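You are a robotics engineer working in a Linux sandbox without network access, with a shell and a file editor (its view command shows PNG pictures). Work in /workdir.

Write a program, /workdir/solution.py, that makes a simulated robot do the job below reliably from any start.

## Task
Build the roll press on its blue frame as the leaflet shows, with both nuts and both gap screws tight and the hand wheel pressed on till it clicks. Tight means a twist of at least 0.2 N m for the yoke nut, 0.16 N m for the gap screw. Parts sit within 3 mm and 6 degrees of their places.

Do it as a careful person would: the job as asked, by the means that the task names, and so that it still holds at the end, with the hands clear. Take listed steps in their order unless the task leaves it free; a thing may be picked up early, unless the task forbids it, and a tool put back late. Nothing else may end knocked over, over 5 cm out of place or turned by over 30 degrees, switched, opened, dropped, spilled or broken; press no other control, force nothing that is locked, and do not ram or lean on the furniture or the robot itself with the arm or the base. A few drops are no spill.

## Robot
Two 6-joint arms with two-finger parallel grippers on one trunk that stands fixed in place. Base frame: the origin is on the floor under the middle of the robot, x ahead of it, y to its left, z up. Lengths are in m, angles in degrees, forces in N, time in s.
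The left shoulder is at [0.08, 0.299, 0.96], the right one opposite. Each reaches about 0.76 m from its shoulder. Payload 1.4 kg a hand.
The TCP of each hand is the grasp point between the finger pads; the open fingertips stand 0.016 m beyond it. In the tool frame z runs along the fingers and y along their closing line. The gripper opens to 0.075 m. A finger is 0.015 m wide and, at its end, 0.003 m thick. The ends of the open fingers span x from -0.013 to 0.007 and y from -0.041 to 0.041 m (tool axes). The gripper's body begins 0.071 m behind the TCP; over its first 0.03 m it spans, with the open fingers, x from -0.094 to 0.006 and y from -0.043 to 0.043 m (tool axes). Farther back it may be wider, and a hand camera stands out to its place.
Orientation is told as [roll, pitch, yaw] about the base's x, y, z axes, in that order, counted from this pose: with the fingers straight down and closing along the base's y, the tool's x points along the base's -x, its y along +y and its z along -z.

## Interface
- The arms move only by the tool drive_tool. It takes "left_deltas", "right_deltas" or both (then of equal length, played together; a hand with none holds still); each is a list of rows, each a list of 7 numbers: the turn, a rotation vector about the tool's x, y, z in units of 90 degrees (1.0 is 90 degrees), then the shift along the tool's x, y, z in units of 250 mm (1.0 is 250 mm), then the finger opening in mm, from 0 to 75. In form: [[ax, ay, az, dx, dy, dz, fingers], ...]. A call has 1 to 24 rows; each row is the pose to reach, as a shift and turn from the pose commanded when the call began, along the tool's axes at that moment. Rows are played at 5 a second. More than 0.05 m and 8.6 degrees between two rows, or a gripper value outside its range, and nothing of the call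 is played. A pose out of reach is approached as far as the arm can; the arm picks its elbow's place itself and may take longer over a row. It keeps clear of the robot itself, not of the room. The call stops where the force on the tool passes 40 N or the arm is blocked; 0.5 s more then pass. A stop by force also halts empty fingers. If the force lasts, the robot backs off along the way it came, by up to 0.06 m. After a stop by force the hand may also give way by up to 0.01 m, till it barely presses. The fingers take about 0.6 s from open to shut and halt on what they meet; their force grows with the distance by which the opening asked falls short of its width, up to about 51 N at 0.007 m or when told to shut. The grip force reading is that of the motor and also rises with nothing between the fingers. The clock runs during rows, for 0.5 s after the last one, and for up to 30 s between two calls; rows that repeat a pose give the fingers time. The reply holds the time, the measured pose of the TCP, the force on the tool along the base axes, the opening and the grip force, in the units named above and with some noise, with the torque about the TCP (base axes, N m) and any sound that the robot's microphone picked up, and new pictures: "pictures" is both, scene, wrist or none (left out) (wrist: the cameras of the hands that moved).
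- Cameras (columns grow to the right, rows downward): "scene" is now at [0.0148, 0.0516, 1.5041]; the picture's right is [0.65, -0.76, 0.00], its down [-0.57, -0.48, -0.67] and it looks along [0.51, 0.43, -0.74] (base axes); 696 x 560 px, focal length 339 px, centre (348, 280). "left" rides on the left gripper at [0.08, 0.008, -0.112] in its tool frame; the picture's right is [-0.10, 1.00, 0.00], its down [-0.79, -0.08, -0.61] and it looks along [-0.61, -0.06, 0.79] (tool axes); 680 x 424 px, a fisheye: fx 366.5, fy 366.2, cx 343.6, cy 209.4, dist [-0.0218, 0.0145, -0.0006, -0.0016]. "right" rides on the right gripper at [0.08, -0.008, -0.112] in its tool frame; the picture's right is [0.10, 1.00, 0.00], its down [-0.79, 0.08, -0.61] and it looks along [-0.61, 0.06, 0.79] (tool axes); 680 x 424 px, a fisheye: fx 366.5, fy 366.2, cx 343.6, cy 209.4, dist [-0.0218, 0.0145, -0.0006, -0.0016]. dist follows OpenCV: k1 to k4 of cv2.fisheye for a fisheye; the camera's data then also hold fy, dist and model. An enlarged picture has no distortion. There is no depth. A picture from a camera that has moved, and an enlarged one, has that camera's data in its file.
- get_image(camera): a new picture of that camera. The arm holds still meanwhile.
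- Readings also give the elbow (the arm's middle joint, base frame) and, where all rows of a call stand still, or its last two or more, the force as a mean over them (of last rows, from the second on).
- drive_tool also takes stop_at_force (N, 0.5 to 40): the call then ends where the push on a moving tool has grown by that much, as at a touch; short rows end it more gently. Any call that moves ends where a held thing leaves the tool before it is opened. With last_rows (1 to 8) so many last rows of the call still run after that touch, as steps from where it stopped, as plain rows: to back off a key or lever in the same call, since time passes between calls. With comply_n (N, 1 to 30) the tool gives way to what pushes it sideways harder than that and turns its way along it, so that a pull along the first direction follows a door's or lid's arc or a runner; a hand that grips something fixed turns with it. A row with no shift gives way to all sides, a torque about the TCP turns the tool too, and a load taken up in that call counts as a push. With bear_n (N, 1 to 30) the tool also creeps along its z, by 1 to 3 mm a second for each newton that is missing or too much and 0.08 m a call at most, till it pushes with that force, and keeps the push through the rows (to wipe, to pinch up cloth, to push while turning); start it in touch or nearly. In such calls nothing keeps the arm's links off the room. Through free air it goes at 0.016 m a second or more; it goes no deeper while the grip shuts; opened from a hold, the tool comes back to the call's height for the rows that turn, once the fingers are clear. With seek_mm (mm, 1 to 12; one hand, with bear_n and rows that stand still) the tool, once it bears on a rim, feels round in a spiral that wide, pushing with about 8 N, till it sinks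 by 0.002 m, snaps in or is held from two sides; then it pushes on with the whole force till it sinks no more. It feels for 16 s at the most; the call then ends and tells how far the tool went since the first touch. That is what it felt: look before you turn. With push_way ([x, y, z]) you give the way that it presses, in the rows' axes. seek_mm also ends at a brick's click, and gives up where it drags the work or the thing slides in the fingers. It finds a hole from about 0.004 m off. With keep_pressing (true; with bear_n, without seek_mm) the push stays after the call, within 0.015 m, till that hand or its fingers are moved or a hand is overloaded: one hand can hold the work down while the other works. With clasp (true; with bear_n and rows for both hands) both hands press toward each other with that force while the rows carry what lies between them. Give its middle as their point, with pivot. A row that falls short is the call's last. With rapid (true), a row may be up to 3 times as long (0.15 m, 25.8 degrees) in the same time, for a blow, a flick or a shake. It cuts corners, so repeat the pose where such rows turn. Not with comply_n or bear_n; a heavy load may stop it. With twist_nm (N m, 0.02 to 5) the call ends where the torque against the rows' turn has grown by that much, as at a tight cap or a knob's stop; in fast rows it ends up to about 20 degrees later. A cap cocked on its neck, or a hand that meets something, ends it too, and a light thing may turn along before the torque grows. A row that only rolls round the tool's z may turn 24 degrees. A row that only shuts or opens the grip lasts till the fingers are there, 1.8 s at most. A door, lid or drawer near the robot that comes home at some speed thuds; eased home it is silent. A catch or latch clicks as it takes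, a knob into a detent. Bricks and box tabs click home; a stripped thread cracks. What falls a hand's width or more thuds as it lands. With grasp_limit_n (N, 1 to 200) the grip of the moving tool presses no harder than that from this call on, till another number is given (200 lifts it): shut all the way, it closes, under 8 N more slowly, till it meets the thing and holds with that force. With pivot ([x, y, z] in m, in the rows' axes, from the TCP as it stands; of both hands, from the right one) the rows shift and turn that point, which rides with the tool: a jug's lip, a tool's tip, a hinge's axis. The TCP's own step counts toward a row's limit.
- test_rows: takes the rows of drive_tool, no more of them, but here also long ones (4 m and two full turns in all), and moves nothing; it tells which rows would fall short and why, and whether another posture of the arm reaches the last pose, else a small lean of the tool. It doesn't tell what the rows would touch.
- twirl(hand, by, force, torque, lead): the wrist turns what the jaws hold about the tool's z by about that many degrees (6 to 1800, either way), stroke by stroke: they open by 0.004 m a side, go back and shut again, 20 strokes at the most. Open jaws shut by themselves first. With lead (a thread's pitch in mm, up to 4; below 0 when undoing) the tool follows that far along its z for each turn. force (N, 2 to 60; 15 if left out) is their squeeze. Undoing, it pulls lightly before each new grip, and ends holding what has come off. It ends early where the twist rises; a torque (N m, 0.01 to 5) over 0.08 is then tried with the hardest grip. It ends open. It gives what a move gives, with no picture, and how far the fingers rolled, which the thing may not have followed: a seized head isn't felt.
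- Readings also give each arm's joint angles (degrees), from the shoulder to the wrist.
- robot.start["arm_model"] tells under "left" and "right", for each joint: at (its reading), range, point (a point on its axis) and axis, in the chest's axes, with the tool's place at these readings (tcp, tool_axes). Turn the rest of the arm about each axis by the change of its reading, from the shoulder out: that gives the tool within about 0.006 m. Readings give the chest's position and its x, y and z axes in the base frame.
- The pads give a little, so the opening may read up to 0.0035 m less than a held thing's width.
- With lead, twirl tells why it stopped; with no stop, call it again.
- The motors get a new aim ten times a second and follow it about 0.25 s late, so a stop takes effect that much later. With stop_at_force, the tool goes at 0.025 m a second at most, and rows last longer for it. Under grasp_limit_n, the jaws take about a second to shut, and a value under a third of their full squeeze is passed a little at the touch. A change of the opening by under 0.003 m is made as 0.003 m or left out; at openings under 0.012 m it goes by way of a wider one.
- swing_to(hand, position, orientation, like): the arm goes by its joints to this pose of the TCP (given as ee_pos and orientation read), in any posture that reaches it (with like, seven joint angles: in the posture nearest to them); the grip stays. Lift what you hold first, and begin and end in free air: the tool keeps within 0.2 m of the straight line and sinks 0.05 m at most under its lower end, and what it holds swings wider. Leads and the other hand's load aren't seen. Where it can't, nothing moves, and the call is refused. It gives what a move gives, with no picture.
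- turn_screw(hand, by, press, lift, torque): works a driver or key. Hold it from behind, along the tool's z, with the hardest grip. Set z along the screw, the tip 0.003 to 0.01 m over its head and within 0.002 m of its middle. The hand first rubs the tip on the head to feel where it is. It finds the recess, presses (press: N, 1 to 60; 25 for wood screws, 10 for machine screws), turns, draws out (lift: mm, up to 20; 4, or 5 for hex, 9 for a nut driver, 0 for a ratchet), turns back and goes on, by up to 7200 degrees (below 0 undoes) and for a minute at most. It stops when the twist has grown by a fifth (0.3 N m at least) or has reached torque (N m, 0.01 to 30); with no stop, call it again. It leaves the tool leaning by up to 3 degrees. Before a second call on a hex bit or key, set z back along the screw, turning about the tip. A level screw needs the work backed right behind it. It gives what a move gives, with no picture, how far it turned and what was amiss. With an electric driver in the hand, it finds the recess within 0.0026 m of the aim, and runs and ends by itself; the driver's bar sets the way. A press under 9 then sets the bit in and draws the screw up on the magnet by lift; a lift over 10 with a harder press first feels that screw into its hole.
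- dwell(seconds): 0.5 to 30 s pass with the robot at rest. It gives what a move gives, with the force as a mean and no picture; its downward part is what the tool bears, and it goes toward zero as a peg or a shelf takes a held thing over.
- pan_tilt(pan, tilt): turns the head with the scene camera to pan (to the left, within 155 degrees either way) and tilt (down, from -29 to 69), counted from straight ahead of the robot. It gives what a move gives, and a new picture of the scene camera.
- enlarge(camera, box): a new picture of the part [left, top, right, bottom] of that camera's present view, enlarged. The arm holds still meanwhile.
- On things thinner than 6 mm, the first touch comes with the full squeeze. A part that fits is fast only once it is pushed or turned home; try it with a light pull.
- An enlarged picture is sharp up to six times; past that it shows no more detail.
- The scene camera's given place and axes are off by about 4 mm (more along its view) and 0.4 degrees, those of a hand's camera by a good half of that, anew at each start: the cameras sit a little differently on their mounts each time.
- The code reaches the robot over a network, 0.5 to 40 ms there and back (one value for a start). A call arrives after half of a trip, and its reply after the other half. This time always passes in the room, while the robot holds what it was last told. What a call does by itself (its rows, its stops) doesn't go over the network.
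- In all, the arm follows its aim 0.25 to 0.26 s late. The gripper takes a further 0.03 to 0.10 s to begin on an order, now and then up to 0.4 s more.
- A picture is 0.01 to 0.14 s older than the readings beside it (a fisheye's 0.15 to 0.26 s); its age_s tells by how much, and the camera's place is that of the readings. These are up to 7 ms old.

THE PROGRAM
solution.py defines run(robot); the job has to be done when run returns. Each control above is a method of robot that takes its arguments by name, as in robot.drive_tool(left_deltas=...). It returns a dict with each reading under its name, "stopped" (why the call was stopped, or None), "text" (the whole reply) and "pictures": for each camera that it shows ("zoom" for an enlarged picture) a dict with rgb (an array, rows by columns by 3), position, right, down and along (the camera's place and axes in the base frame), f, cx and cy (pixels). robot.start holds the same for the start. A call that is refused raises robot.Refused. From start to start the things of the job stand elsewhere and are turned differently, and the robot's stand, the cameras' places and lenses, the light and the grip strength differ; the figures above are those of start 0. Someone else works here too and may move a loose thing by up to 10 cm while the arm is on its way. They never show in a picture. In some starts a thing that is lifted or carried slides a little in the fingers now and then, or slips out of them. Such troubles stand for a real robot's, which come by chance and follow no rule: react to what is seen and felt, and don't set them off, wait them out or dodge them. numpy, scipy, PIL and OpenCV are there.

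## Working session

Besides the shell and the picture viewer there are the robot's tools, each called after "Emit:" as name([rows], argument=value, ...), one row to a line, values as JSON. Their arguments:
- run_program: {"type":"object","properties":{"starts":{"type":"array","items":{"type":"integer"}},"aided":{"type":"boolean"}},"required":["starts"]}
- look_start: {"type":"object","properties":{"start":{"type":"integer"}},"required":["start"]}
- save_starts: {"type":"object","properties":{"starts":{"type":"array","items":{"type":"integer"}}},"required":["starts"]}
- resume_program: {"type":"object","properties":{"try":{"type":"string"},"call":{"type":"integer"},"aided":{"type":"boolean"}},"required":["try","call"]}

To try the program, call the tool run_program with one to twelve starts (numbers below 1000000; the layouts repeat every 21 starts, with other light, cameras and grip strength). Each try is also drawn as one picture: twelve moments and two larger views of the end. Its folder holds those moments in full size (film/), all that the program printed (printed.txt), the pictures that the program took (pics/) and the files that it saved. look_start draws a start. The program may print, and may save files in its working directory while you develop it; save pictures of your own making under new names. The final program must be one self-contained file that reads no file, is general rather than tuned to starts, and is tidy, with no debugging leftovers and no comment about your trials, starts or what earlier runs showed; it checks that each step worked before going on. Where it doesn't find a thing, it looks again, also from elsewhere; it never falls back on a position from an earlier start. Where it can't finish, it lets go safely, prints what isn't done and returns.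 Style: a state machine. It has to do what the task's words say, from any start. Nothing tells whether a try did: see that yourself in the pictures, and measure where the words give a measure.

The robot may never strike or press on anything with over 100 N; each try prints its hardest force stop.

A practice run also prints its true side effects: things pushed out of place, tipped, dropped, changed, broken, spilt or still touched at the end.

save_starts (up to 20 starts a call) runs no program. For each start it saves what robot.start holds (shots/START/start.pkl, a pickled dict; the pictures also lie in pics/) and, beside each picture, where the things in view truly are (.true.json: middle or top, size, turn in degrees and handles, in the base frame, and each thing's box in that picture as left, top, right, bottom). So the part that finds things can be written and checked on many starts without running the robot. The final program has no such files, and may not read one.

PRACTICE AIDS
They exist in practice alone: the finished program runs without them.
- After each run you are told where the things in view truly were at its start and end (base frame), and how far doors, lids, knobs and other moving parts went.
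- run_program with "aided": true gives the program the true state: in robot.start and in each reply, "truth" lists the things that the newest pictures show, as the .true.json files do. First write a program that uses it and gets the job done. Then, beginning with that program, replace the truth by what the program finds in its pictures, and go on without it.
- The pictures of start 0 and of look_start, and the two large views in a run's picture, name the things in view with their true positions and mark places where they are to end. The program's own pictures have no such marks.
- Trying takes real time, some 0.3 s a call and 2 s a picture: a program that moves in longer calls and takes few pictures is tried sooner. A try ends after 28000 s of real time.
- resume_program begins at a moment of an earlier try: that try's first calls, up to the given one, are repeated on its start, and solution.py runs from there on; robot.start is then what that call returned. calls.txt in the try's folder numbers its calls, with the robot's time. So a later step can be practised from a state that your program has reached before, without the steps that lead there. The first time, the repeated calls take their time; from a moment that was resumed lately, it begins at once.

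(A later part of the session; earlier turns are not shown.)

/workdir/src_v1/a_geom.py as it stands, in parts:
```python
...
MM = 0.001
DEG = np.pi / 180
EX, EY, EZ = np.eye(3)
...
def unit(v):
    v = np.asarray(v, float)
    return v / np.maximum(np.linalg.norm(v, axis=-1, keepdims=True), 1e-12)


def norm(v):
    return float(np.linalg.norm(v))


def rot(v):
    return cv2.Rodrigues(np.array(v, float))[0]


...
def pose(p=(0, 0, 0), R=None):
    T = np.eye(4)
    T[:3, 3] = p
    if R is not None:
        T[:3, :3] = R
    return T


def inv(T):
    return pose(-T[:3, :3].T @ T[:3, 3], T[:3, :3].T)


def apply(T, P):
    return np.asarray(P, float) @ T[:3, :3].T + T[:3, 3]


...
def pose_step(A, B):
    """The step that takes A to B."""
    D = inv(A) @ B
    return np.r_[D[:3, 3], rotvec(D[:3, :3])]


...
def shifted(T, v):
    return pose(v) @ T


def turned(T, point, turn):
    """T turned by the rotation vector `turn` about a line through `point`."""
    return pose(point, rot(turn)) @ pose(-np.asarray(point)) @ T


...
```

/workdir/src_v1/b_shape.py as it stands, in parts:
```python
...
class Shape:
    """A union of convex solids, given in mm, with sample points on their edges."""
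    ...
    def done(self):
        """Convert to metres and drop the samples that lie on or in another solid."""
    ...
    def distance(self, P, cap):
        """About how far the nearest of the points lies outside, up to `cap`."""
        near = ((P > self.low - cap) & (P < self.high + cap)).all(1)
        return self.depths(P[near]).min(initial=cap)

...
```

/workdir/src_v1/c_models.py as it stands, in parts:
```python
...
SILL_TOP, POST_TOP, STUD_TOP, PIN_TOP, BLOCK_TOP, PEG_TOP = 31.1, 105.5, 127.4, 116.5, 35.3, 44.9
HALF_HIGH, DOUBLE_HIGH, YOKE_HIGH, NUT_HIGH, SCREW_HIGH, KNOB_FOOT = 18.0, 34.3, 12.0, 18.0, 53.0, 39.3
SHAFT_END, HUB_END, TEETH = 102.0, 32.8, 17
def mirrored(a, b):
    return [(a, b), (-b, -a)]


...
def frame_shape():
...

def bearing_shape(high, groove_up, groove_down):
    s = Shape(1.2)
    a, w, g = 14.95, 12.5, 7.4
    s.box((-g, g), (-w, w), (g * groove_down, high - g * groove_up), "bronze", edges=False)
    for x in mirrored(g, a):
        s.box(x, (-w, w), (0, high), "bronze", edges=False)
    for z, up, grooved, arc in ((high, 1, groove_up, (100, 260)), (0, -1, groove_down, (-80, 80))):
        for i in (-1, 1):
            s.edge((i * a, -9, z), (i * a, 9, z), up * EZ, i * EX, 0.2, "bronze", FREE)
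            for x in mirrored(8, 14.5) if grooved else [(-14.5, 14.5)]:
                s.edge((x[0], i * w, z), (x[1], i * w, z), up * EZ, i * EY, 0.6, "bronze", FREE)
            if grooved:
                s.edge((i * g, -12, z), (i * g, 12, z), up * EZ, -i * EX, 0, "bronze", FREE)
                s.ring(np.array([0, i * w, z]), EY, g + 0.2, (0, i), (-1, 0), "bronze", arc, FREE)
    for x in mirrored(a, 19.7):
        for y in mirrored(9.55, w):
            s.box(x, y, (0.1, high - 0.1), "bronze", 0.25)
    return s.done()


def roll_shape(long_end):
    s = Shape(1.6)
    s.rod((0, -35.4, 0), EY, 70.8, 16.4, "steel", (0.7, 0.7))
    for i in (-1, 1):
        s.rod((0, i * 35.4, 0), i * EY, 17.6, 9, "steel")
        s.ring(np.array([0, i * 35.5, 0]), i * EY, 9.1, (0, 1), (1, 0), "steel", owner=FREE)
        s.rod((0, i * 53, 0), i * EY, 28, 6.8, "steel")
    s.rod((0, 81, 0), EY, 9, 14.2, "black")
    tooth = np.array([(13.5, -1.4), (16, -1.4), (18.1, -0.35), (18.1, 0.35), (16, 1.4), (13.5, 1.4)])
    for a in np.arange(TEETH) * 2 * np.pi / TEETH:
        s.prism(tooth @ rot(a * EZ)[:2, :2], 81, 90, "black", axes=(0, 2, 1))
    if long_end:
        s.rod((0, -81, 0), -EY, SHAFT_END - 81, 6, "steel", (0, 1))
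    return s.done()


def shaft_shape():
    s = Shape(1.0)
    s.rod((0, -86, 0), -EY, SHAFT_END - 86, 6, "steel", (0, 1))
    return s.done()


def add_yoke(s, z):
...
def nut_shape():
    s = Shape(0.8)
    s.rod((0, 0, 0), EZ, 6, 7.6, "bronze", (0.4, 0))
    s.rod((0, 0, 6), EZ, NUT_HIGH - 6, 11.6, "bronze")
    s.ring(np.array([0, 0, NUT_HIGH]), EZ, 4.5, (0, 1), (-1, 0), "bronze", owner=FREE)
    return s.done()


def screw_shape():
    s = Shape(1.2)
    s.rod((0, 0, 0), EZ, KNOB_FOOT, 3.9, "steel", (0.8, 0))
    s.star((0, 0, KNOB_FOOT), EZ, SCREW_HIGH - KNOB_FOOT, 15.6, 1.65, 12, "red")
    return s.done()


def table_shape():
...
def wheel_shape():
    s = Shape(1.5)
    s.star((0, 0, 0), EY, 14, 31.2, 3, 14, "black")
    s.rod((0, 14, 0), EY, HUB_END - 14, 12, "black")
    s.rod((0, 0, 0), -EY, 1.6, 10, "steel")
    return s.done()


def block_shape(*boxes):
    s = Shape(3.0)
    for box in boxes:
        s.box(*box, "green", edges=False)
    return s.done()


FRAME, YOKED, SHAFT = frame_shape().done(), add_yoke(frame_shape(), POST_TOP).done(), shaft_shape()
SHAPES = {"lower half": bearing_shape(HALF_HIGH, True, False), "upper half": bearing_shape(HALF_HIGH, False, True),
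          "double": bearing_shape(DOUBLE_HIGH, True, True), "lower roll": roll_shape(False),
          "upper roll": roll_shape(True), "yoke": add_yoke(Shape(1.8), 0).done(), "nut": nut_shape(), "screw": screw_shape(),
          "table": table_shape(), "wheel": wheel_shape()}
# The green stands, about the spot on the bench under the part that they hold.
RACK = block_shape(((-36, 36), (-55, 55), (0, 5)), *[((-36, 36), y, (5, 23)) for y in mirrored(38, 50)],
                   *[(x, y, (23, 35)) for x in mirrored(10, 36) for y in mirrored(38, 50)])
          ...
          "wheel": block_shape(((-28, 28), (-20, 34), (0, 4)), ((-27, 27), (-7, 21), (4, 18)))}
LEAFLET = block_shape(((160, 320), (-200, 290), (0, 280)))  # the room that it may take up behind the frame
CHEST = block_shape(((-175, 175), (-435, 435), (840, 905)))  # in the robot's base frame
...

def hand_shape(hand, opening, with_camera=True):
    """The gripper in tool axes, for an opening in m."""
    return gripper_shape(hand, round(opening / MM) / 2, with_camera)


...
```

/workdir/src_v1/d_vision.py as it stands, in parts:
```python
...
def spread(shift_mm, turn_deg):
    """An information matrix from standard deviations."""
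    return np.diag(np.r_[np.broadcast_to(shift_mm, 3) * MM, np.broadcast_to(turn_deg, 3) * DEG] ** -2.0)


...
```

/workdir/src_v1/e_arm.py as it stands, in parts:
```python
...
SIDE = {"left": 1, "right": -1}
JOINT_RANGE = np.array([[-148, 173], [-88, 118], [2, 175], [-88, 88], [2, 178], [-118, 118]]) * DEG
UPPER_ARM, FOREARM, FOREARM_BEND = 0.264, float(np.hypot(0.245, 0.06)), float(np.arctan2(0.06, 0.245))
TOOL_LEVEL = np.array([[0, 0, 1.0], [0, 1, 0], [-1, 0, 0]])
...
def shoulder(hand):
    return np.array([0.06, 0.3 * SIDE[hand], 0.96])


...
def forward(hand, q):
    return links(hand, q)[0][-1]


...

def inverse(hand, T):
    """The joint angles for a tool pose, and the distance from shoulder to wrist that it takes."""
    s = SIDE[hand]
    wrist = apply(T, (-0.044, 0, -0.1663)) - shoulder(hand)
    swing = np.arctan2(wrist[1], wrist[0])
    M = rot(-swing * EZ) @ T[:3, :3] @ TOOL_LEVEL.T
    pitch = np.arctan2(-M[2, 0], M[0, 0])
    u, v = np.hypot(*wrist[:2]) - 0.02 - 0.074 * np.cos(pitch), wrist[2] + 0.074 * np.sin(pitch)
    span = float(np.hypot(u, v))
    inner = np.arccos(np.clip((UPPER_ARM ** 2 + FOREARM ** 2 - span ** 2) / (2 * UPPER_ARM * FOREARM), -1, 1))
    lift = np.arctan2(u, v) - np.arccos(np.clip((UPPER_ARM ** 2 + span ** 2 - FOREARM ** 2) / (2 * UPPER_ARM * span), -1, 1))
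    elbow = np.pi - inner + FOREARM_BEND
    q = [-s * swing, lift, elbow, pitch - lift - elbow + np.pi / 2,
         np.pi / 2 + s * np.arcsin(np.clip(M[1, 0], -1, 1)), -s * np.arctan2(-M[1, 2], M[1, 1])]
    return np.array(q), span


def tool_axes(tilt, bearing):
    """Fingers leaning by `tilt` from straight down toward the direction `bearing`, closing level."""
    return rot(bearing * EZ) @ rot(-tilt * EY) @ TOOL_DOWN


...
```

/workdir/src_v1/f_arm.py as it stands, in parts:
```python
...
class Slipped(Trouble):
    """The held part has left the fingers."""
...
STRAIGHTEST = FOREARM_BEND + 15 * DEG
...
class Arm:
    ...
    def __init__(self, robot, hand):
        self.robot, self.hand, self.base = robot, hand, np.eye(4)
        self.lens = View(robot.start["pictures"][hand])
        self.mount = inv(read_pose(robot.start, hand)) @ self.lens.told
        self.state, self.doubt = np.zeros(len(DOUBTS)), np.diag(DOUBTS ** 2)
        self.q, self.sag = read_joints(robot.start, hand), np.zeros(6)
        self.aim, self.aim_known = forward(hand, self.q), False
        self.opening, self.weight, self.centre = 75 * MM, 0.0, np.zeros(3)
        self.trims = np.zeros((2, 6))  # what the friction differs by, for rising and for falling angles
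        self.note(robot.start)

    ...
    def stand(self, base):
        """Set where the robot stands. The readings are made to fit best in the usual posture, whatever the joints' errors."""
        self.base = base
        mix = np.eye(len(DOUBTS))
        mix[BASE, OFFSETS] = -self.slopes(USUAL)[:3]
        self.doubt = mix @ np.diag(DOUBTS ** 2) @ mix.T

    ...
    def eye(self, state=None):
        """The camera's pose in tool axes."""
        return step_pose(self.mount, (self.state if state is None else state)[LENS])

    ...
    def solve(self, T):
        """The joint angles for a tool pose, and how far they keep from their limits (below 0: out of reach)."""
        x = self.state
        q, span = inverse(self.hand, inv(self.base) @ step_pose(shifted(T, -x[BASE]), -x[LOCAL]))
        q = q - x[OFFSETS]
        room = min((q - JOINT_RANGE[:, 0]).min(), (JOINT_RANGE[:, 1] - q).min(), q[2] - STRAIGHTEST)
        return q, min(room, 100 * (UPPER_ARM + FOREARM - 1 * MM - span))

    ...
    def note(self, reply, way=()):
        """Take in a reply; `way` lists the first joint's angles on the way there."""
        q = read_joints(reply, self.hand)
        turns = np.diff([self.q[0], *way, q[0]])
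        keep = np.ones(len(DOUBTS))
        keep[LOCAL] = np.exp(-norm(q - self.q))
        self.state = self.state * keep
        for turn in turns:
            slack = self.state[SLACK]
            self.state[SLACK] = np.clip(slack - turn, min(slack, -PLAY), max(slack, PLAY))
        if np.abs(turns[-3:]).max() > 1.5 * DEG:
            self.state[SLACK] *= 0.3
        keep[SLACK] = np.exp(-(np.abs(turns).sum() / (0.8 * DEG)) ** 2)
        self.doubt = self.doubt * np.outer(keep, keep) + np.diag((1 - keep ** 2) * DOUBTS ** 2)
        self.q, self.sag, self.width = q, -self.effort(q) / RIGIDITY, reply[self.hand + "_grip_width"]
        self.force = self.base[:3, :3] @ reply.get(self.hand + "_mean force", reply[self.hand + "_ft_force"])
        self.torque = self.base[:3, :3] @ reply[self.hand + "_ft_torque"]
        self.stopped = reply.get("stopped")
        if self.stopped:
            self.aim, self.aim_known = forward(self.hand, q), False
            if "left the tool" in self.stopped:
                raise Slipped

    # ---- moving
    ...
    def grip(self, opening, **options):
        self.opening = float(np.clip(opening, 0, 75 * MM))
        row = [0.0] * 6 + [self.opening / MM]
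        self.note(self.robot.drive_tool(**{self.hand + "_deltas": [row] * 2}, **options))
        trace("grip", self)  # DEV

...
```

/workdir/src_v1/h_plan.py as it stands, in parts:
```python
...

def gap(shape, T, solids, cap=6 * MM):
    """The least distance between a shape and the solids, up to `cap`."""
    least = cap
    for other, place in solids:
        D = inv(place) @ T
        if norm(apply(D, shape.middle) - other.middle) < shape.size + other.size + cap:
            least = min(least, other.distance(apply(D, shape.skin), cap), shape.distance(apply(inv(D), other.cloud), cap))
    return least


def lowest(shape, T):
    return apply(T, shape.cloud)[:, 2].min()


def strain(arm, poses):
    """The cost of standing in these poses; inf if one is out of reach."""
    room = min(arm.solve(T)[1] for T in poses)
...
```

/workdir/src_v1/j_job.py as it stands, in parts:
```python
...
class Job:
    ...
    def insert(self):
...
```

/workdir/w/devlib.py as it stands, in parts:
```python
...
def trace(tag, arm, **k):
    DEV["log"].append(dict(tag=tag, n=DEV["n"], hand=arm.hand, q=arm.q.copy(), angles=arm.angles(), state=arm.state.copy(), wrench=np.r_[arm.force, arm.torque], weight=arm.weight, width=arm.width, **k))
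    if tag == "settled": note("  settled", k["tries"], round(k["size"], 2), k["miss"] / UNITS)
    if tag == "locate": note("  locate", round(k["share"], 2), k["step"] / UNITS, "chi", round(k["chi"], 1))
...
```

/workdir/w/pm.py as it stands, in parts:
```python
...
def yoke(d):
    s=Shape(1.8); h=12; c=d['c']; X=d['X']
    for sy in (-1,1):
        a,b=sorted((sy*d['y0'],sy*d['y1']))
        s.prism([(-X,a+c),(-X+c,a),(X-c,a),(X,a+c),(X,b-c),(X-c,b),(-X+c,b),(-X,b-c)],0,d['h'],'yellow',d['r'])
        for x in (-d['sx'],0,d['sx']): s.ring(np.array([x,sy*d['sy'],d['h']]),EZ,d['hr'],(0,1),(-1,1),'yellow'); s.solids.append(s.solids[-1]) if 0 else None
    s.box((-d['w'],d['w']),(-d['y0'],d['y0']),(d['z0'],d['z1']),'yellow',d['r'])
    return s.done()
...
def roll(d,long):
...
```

```bash
cd /workdir && python3 - <<'E'
s=open('src/c_models.py').read()
old=s[s.index('FRAME, YOKED, SHAFT ='):s.index('LEAFLET =')]
new='''FRAME, YOKED, SHAFT = frame_shape().done(), add_yoke(frame_shape(), POST_TOP).done(), shaft_shape()
# The green stands, about the spot on the bench under the part that they hold.
RACK = block_shape(((-36, 36), (-55, 55), (0, 5)), *[((-36, 36), y, (5, 23)) for y in mirrored(38, 50)],
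                   *[(x, y, (23, 35)) for x in mirrored(10, 36) for y in mirrored(38, 50)])
SCREW_BLOCK = block_shape(((-19, 19), (-19, 19), (0, 26)))
CRADLE = block_shape(((-28, 28), (-20, 34), (0, 4)), ((-27, 27), (-7, 21), (4, 18)))
'''
s=s.replace(old,new)
old=s[s.index('def bearing_shape'):s.index('def roll_shape')]
s=s.replace('def bearing_shape(high, groove_up, groove_down):','def bearing_shape(high, groove_down):')
s=s.replace('high - g * groove_up)','high - g)').replace('(high, 1, groove_up, (100, 260))','(high, 1, True, (100, 260))')
s=s.replace('''def hand_shape(hand, opening, with_camera=True):''','''def hand_shape(hand, opening, with_camera=True):''')
open('src/c_models.py','w').write(s)

open('src/c_parts.py','w').write('''# ---------------------------------------------------------------- kinds of parts

class Rest:
    """A way in which a part lies: its pose over the origin, the turn after which it looks the same again, its stand."""

    def __init__(self, T, period, stand=None):
        self.T, self.period, self.stand = T, period, stand


class Grip:
    """The tool's pose in a part's axes, with a spot of the finger pads (x, z) on a point of the part."""

    def __init__(self, point, bearing, tilt, width, cost=0.0, pad=(0, 8), play=6):
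        self.T = pose(np.array(point) * MM, tool_axes(tilt * DEG, bearing * DEG)) @ pose((-pad[0] * MM, 0, -pad[1] * MM))
        self.width, self.cost = width * MM, cost
        self.wide, self.loose = min(width + 14, 75) * MM, (width + play) * MM


class Kind:
    """A kind of part. A half turn about each of `flips`, or any turn about `axle`, leaves it as it is; its rim has
    so many `lobes`. It can lie with any of `ups` pointing up, or so high on a stand. A fit is sure from the share `sure`."""

    def __init__(self, name, shape, weight, grips, ups, sure, flips=(), axle=None, lobes=1, stand=None, centre=None):
        self.name, self.shape, self.weight, self.grips, self.sure = name, shape, weight, grips, sure
        self.axle, self.centre = axle, shape.middle if centre is None else centre
        self.turns = [np.eye(4)] + [turned(np.eye(4), shape.middle, np.pi * axis) for axis in flips]
        self.spins = [np.eye(4)]
        if axle is not None:
            self.turns = [pose(R=rot(a * DEG * axle)) for a in range(0, 360, 6)]
            self.spins = [pose(R=rot(a * 120 * DEG / lobes * axle)) for a in ((0, -1, 1) if lobes > 1 else (0,))]
        self.holds = np.array([[turn @ grip.T for turn in self.turns] for grip in grips])
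        self.rests = [self.lying(unit(up)) for up in ups]
        if stand is not None:
            self.rests.insert(0, Rest(pose(stand[1] * MM * EZ), self.lying(EZ).period, stand[0]))

    def lying(self, up):
        R = rot(np.arccos(up[2]) * unit(np.cross(up, EZ) + 1e-9 * EY))
        T = pose(R=R) @ pose(-self.shape.middle)
        same = sum(up @ turn[:3, :3] @ up > 0.9999 for turn in self.turns)
        return Rest(shifted(T, -lowest(self.shape, T) * EZ), 2 * np.pi / same)

    def own_turn(self, R):
        """The turn nearest to R that leaves the part as it is."""
        if self.axle is None:
            return max(self.turns, key=lambda turn: np.trace(turn[:3, :3].T @ R))
        u = np.roll(self.axle, 1)
        v = np.cross(self.axle, u)
        return pose(R=rot(self.axle * np.arctan2(v @ R @ u - u @ R @ v, u @ R @ u + v @ R @ v)))

    def freedoms(self, T):
        """The steps that the part can make as it lies, as columns: two shifts, a turn on the bench, and its spin."""
        up, none = T[2, :3], np.zeros(3)
        spin = none if self.axle is None or abs(self.axle @ up) > 0.99 else self.axle
        return np.array([np.r_[T[0, :3], none], np.r_[T[1, :3], none], np.r_[np.cross(self.shape.middle, up), up], np.r_[none, spin]]).T

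    def doubt(self, T, shift_mm, turn_deg, height_mm=0.2):
        """The covariance of the pose of a part that lies about at T."""
        F = self.freedoms(T) * (shift_mm * MM, shift_mm * MM, turn_deg * DEG, 8 * DEG)
        return F @ F.T + np.linalg.inv(spread(height_mm, 0.2 + 0.3 * height_mm))

    def levelled(self, T, fitted):
        """The pose nearest to `fitted` in which the part lies as it does at T."""
        for _ in range(2):
            F = self.freedoms(T)
            units = np.r_[1, 1, 1, [self.shape.size] * 3]
            x, y, turn, spin = np.linalg.lstsq(F * units[:, None], pose_step(T, fitted) * units, rcond=None)[0]
            T = shifted(turned(T, apply(T, self.shape.middle), turn * EZ), (x, y, 0)) @ pose(R=rot(spin * F[3:, 3]))
        return T


ALL_ROUND = range(-180, 180, 5)


def bearing_grips(high):
    """On the side faces, near the top or the bottom; or on the ends of a flange."""
    spots = [(0, 5, 0), (6, 4.5, 0.2), (11, 3.5, 0.6), (9, 0, 1.0)]
    sides = [Grip((x * np.sign(-tilt - 1), 0, high - down), 0, tilt, 25, cost) for x, down, cost in spots for tilt in range(-45, 136, 5)]
    ends = [Grip((0, y, z), 90, tilt, 39.4, 2) for y in (-10, 10) for z in (5, high - 5) for tilt in ALL_ROUND[1::2]]
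    return sides + [Grip(apply(turned(np.eye(4), (0, 0, high / 2), np.pi * EY), (0, 0, 0)), 0, 0, 25)][:0] + ends
''')
E
```

```text
(no output)
```

```bash
cd /workdir && python3 - <<'E'
s=open('src/c_parts.py').read()
s=s[:s.index('ALL_ROUND =')]
s+='''def pinches(bearing, width, middle, spots, step=5, **options):
    """Grips from all round the closing line on the spots (x, y, z, cost), each from its own side of the part's middle."""
    return [Grip(spot[:3], bearing, tilt, width, spot[3], **options) for spot in spots for tilt in range(-180, 180, step)
            if np.subtract(spot[:3], middle) @ tool_axes(tilt * DEG, bearing * DEG)[:, 2] < 3]


def bearing_grips(high, faces):
    """On the side faces near a face that is given as (height, way into the part); or on the ends of a flange."""
    spots = [(0, 5, 0)] + [(i * x, depth, cost) for x, depth, cost in ((6, 4.5, 0.2), (11, 3.5, 0.6), (9, 0, 1)) for i in (-1, 1)]
    sides = [(x, 0, z + way * depth, cost) for z, way in faces for x, depth, cost in spots]
    flanges = [(0, y, z + way * 5, MAKESHIFT) for z, way in faces for y in (-9, 9)]
    return pinches(0, 25, (0, 0, high / 2), sides) + pinches(90, 39.4, (0, 0, high / 2), flanges)


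def roll_kind(name, long_end, weight, centre):
    grips = [Grip((0, 8, 0), bearing, tilt, 32.8, abs(tilt) / 60, (-3, 4)) for bearing in (-90, 90) for tilt in range(-10, 41, 10)]
    return Kind(name, roll_shape(long_end), weight, grips, [(0, -0.015, 1)], 0.35, (), EY, TEETH, (RACK, 31), centre * MM * EY)


def yoke_grips():
    tilts = range(-20, 71, 5)
    bar = [Grip((0, y, 12), bearing, tilt, 24.2, abs(y) / 15) for y in (0, -18, 18) for bearing in (-90, 90) for tilt in tilts]
    return bar + [Grip((x, y, 12), bearing, tilt, 24, 2 * MAKESHIFT) for x in (-24, 24) for y in (-66, 66) for bearing in (0, 180) for tilt in tilts]


def table_grips():
    """On the rails, the tray's ends or the foot. The grips on a far corner of the rails reach down behind the yoke."""
    rails = [(0, 0, 32, 0)] + [(i * x, 0, z, cost) for x, z, cost in ((9, 33, 0.3), (16, 35, 1)) for i in (-1, 1)]
    corner = [Grip((20.9, 0, 36.8), 0, tilt, 54, 1.5, (2.3, 11), 3.2) for tilt in range(36, 56)]
    ends = pinches(90, 41.8, (0, 0, 20), [(0, y, 32, 1.5) for y in (0, -18, 18)])
    foot = [g for bearing, width in ((0, 40), (90, 20)) for g in pinches(bearing, width, (0, 0, 20), [(0, 0, 6, MAKESHIFT)])]
    return pinches(0, 54, (0, 0, 20), rails) + corner + ends + foot


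MAKESHIFT = 2.0  # a grip that costs this much serves only to lay a part down differently
HALF = Kind("half bearing", bearing_shape(HALF_HIGH, False), 1.0, bearing_grips(HALF_HIGH, [(HALF_HIGH, -1), (0, 1)]),
            [EZ, -EZ, EX, EY], 0.55, [EZ])
DOUBLE = Kind("double bearing", bearing_shape(DOUBLE_HIGH, True), 2.0, bearing_grips(DOUBLE_HIGH, [(DOUBLE_HIGH, -1)]),
              [EZ, EX, EY], 0.55, [EX, EY, EZ])
LOWER_ROLL, UPPER_ROLL = roll_kind("lower roll", False, 6.7, 9), roll_kind("upper roll", True, 6.9, 6)
YOKE = Kind("yoke", add_yoke(Shape(1.8), 0).done(), 5.3, yoke_grips(), [EZ], 0.5)
NUT = Kind("yoke nut", nut_shape(), 0.5, pinches(0, 23.2, (0, 0, 10.5), [(0, 0, 13.5, 0), (0, 0, 8, 0.5)], pad=(1, 10)),
           [EZ, -EZ, EX], 0.42, (), EZ)
SCREW = Kind("gap screw", screw_shape(), 0.5, pinches(0, 30.2, (0, 0, 44), [(0, 0, 46, 0), (0, 0, 40, 1)]),
             [(1, 0, 0.3), EX, -EZ], 0.42, (), EZ, 12, (SCREW_BLOCK, 4))
TABLE = Kind("feed table", table_shape(), 0.5, table_grips(), [EZ, -EZ, (1, 0, 0.392), (0, 1, 0.252)], 0.4, [EZ])
WHEEL = Kind("hand wheel", wheel_shape(), 0.5, pinches(90, 60.8, (0, 10, 0), [(0, 7, 0, 0), (0, 16, 0, 1)], 10, pad=(-3, 4)),
             [EY, -EY, EZ, (0, -1, 0.98)], 0.45, (), EY, 14, (CRADLE, 36))
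KINDS = [HALF, DOUBLE, LOWER_ROLL, UPPER_ROLL, YOKE, NUT, SCREW, TABLE, WHEEL]
ROLLS, THREADED = (LOWER_ROLL, UPPER_ROLL), (NUT, SCREW)
'''
open('src/c_parts.py','w').write(s)

s=open('src/b_shape.py').read()
s+='''

def gap(shape, T, solids, cap=6 * MM):
    """The least distance between a shape and the solids, given as (shape, pose), up to `cap`."""
    least = cap
    for other, place in solids:
        D = inv(place) @ T
        if norm(apply(D, shape.middle) - other.middle) < shape.size + other.size + cap:
            least = min(least, other.distance(apply(D, shape.skin), cap), shape.distance(apply(inv(D), other.cloud), cap))
    return least


def lowest(shape, T):
    """The height of a shape's lowest point, for one pose or for many."""
    return (T[..., 2, :3] @ shape.cloud.T).min(-1) + T[..., 2, 3]
'''
open('src/b_shape.py','w').write(s)

s=open('src/e_arm.py').read()
old=s[s.index('def inverse'):s.index('def tool_axes')]
new='''def inverse(hand, T):
    """The joint angles for a tool pose or for many, and the distance from shoulder to wrist that each takes."""
    s = SIDE[hand]
    x, y, z = np.moveaxis(T[..., :3, :] @ (-0.044, 0, -0.1663, 1) - shoulder(hand), -1, 0)
    swing = np.arctan2(y, x)
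    M = np.moveaxis(T[..., :3, :3] @ TOOL_LEVEL.T, (-2, -1), (0, 1))
    ahead, aside = M[0] * np.cos(swing) + M[1] * np.sin(swing), M[1] * np.cos(swing) - M[0] * np.sin(swing)
    pitch = np.arctan2(-M[2, 0], ahead[0])
    u, v = np.hypot(x, y) - 0.02 - 0.074 * np.cos(pitch), z + 0.074 * np.sin(pitch)
    span = np.hypot(u, v)
    inner = np.arccos(np.clip((UPPER_ARM ** 2 + FOREARM ** 2 - span ** 2) / (2 * UPPER_ARM * FOREARM), -1, 1))
    lift = np.arctan2(u, v) - np.arccos(np.clip((UPPER_ARM ** 2 + span ** 2 - FOREARM ** 2) / (2 * UPPER_ARM * span), -1, 1))
    elbow = np.pi - inner + FOREARM_BEND
    q = [-s * swing, lift, elbow, pitch - lift - elbow + np.pi / 2,
         np.pi / 2 + s * np.arcsin(np.clip(aside[0], -1, 1)), -s * np.arctan2(-aside[2], aside[1])]
    return np.stack(q, -1), span


'''
s=s.replace(old,new)
open('src/e_arm.py','w').write(s)

s=open('src/f_arm.py').read()
s=s.replace('''        """The joint angles for a tool pose, and how far they keep from their limits (below 0: out of reach)."""''','''        """The joint angles for a tool pose or for many, and how far they keep from their limits (below 0: out of reach)."""''')
s=s.replace('''        room = min((q - JOINT_RANGE[:, 0]).min(), (JOINT_RANGE[:, 1] - q).min(), q[2] - STRAIGHTEST)
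        return q, min(room, 100 * (UPPER_ARM + FOREARM - 1 * MM - span))''','''        room = np.minimum(q - JOINT_RANGE[:, 0], JOINT_RANGE[:, 1] - q).min(-1)
        return q, np.min([room, q[..., 2] - STRAIGHTEST, 100 * (UPPER_ARM + FOREARM - 1 * MM - span)], 0)''')
s=s.replace('''        self.opening, self.weight, self.centre = 75 * MM, 0.0, np.zeros(3)
''','''        self.opening, self.load, self.weight, self.centre = 75 * MM, None, 0.0, np.zeros(3)
''')
s=s.replace('''        self.stopped = reply.get("stopped")
        if self.stopped:
            self.aim, self.aim_known = forward(self.hand, q), False
            if "left the tool" in self.stopped:
                raise Slipped
''','''        self.stopped, self.heard = reply.get("stopped"), str(reply.get("heard", ""))
        if self.stopped:
            self.aim, self.aim_known = forward(self.hand, q), False
        if self.load is not None and self.width < self.load.width - 6 * MM:
            self.unload()
            raise Slipped("a part slipped out of the fingers")

    def carry(self, load):
        self.load, self.weight = load, load.kind.weight
        self.centre = apply(self.eye() @ load.seen, load.kind.centre)

    def unload(self):
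        self.load, self.weight = None, 0.0
''')
open('src/f_arm.py','w').write(s)
E
grep -h "STOPPED" runs/0[23]*/notes.txt | cut -d']' -f2- | sed -E 's/[0-9]+/N/g' | sort | uniq -c | sort -rn | head; grep -h -A3 "left the tool" runs/0[23]*/notes.txt | cut -c1-200 | head -12
```

```text
     16  STOPPED drive_tool stopped in row N (left hand): the arm was blocked; the commanded pose is now the measured one
      2  STOPPED drive_tool stopped in row N (right hand): the arm was blocked; the commanded pose is now the measured one
      1  STOPPED drive_tool stopped in row N (right hand): the held thing left the tool; the commanded pose is now the measured one
      1  STOPPED drive_tool stopped in row N (left hand): the held thing left the tool; the commanded pose is now the measured one
      1  STOPPED drive_tool stopped in row N (left hand): the arm was blocked (hand on something outside); the commanded pose is now the measured one
[334 510s] STOPPED drive_tool stopped in row 7 (right hand): the held thing left the tool; the commanded pose is now the measured one
[334 510s] TEXT heard: thud
[334 510s] TROUBLE Slipped()
[334 510s] == recover right upper half
--
[230 361s] STOPPED drive_tool stopped in row 5 (left hand): the held thing left the tool; the commanded pose is now the measured one
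[230 361s] KEYS {'stopped in row 5 (left hand)': 'the held thing left the tool; the commanded pose is now the measured one'}
[230 361s] TROUBLE Slipped()
[230 361s] == recover left double
[230 361s] RECOVER [-193.45  -73.25  187.18] from [-190.68  -69.38    0.  ] seat [-0.  66.  49.1] 0.0
```

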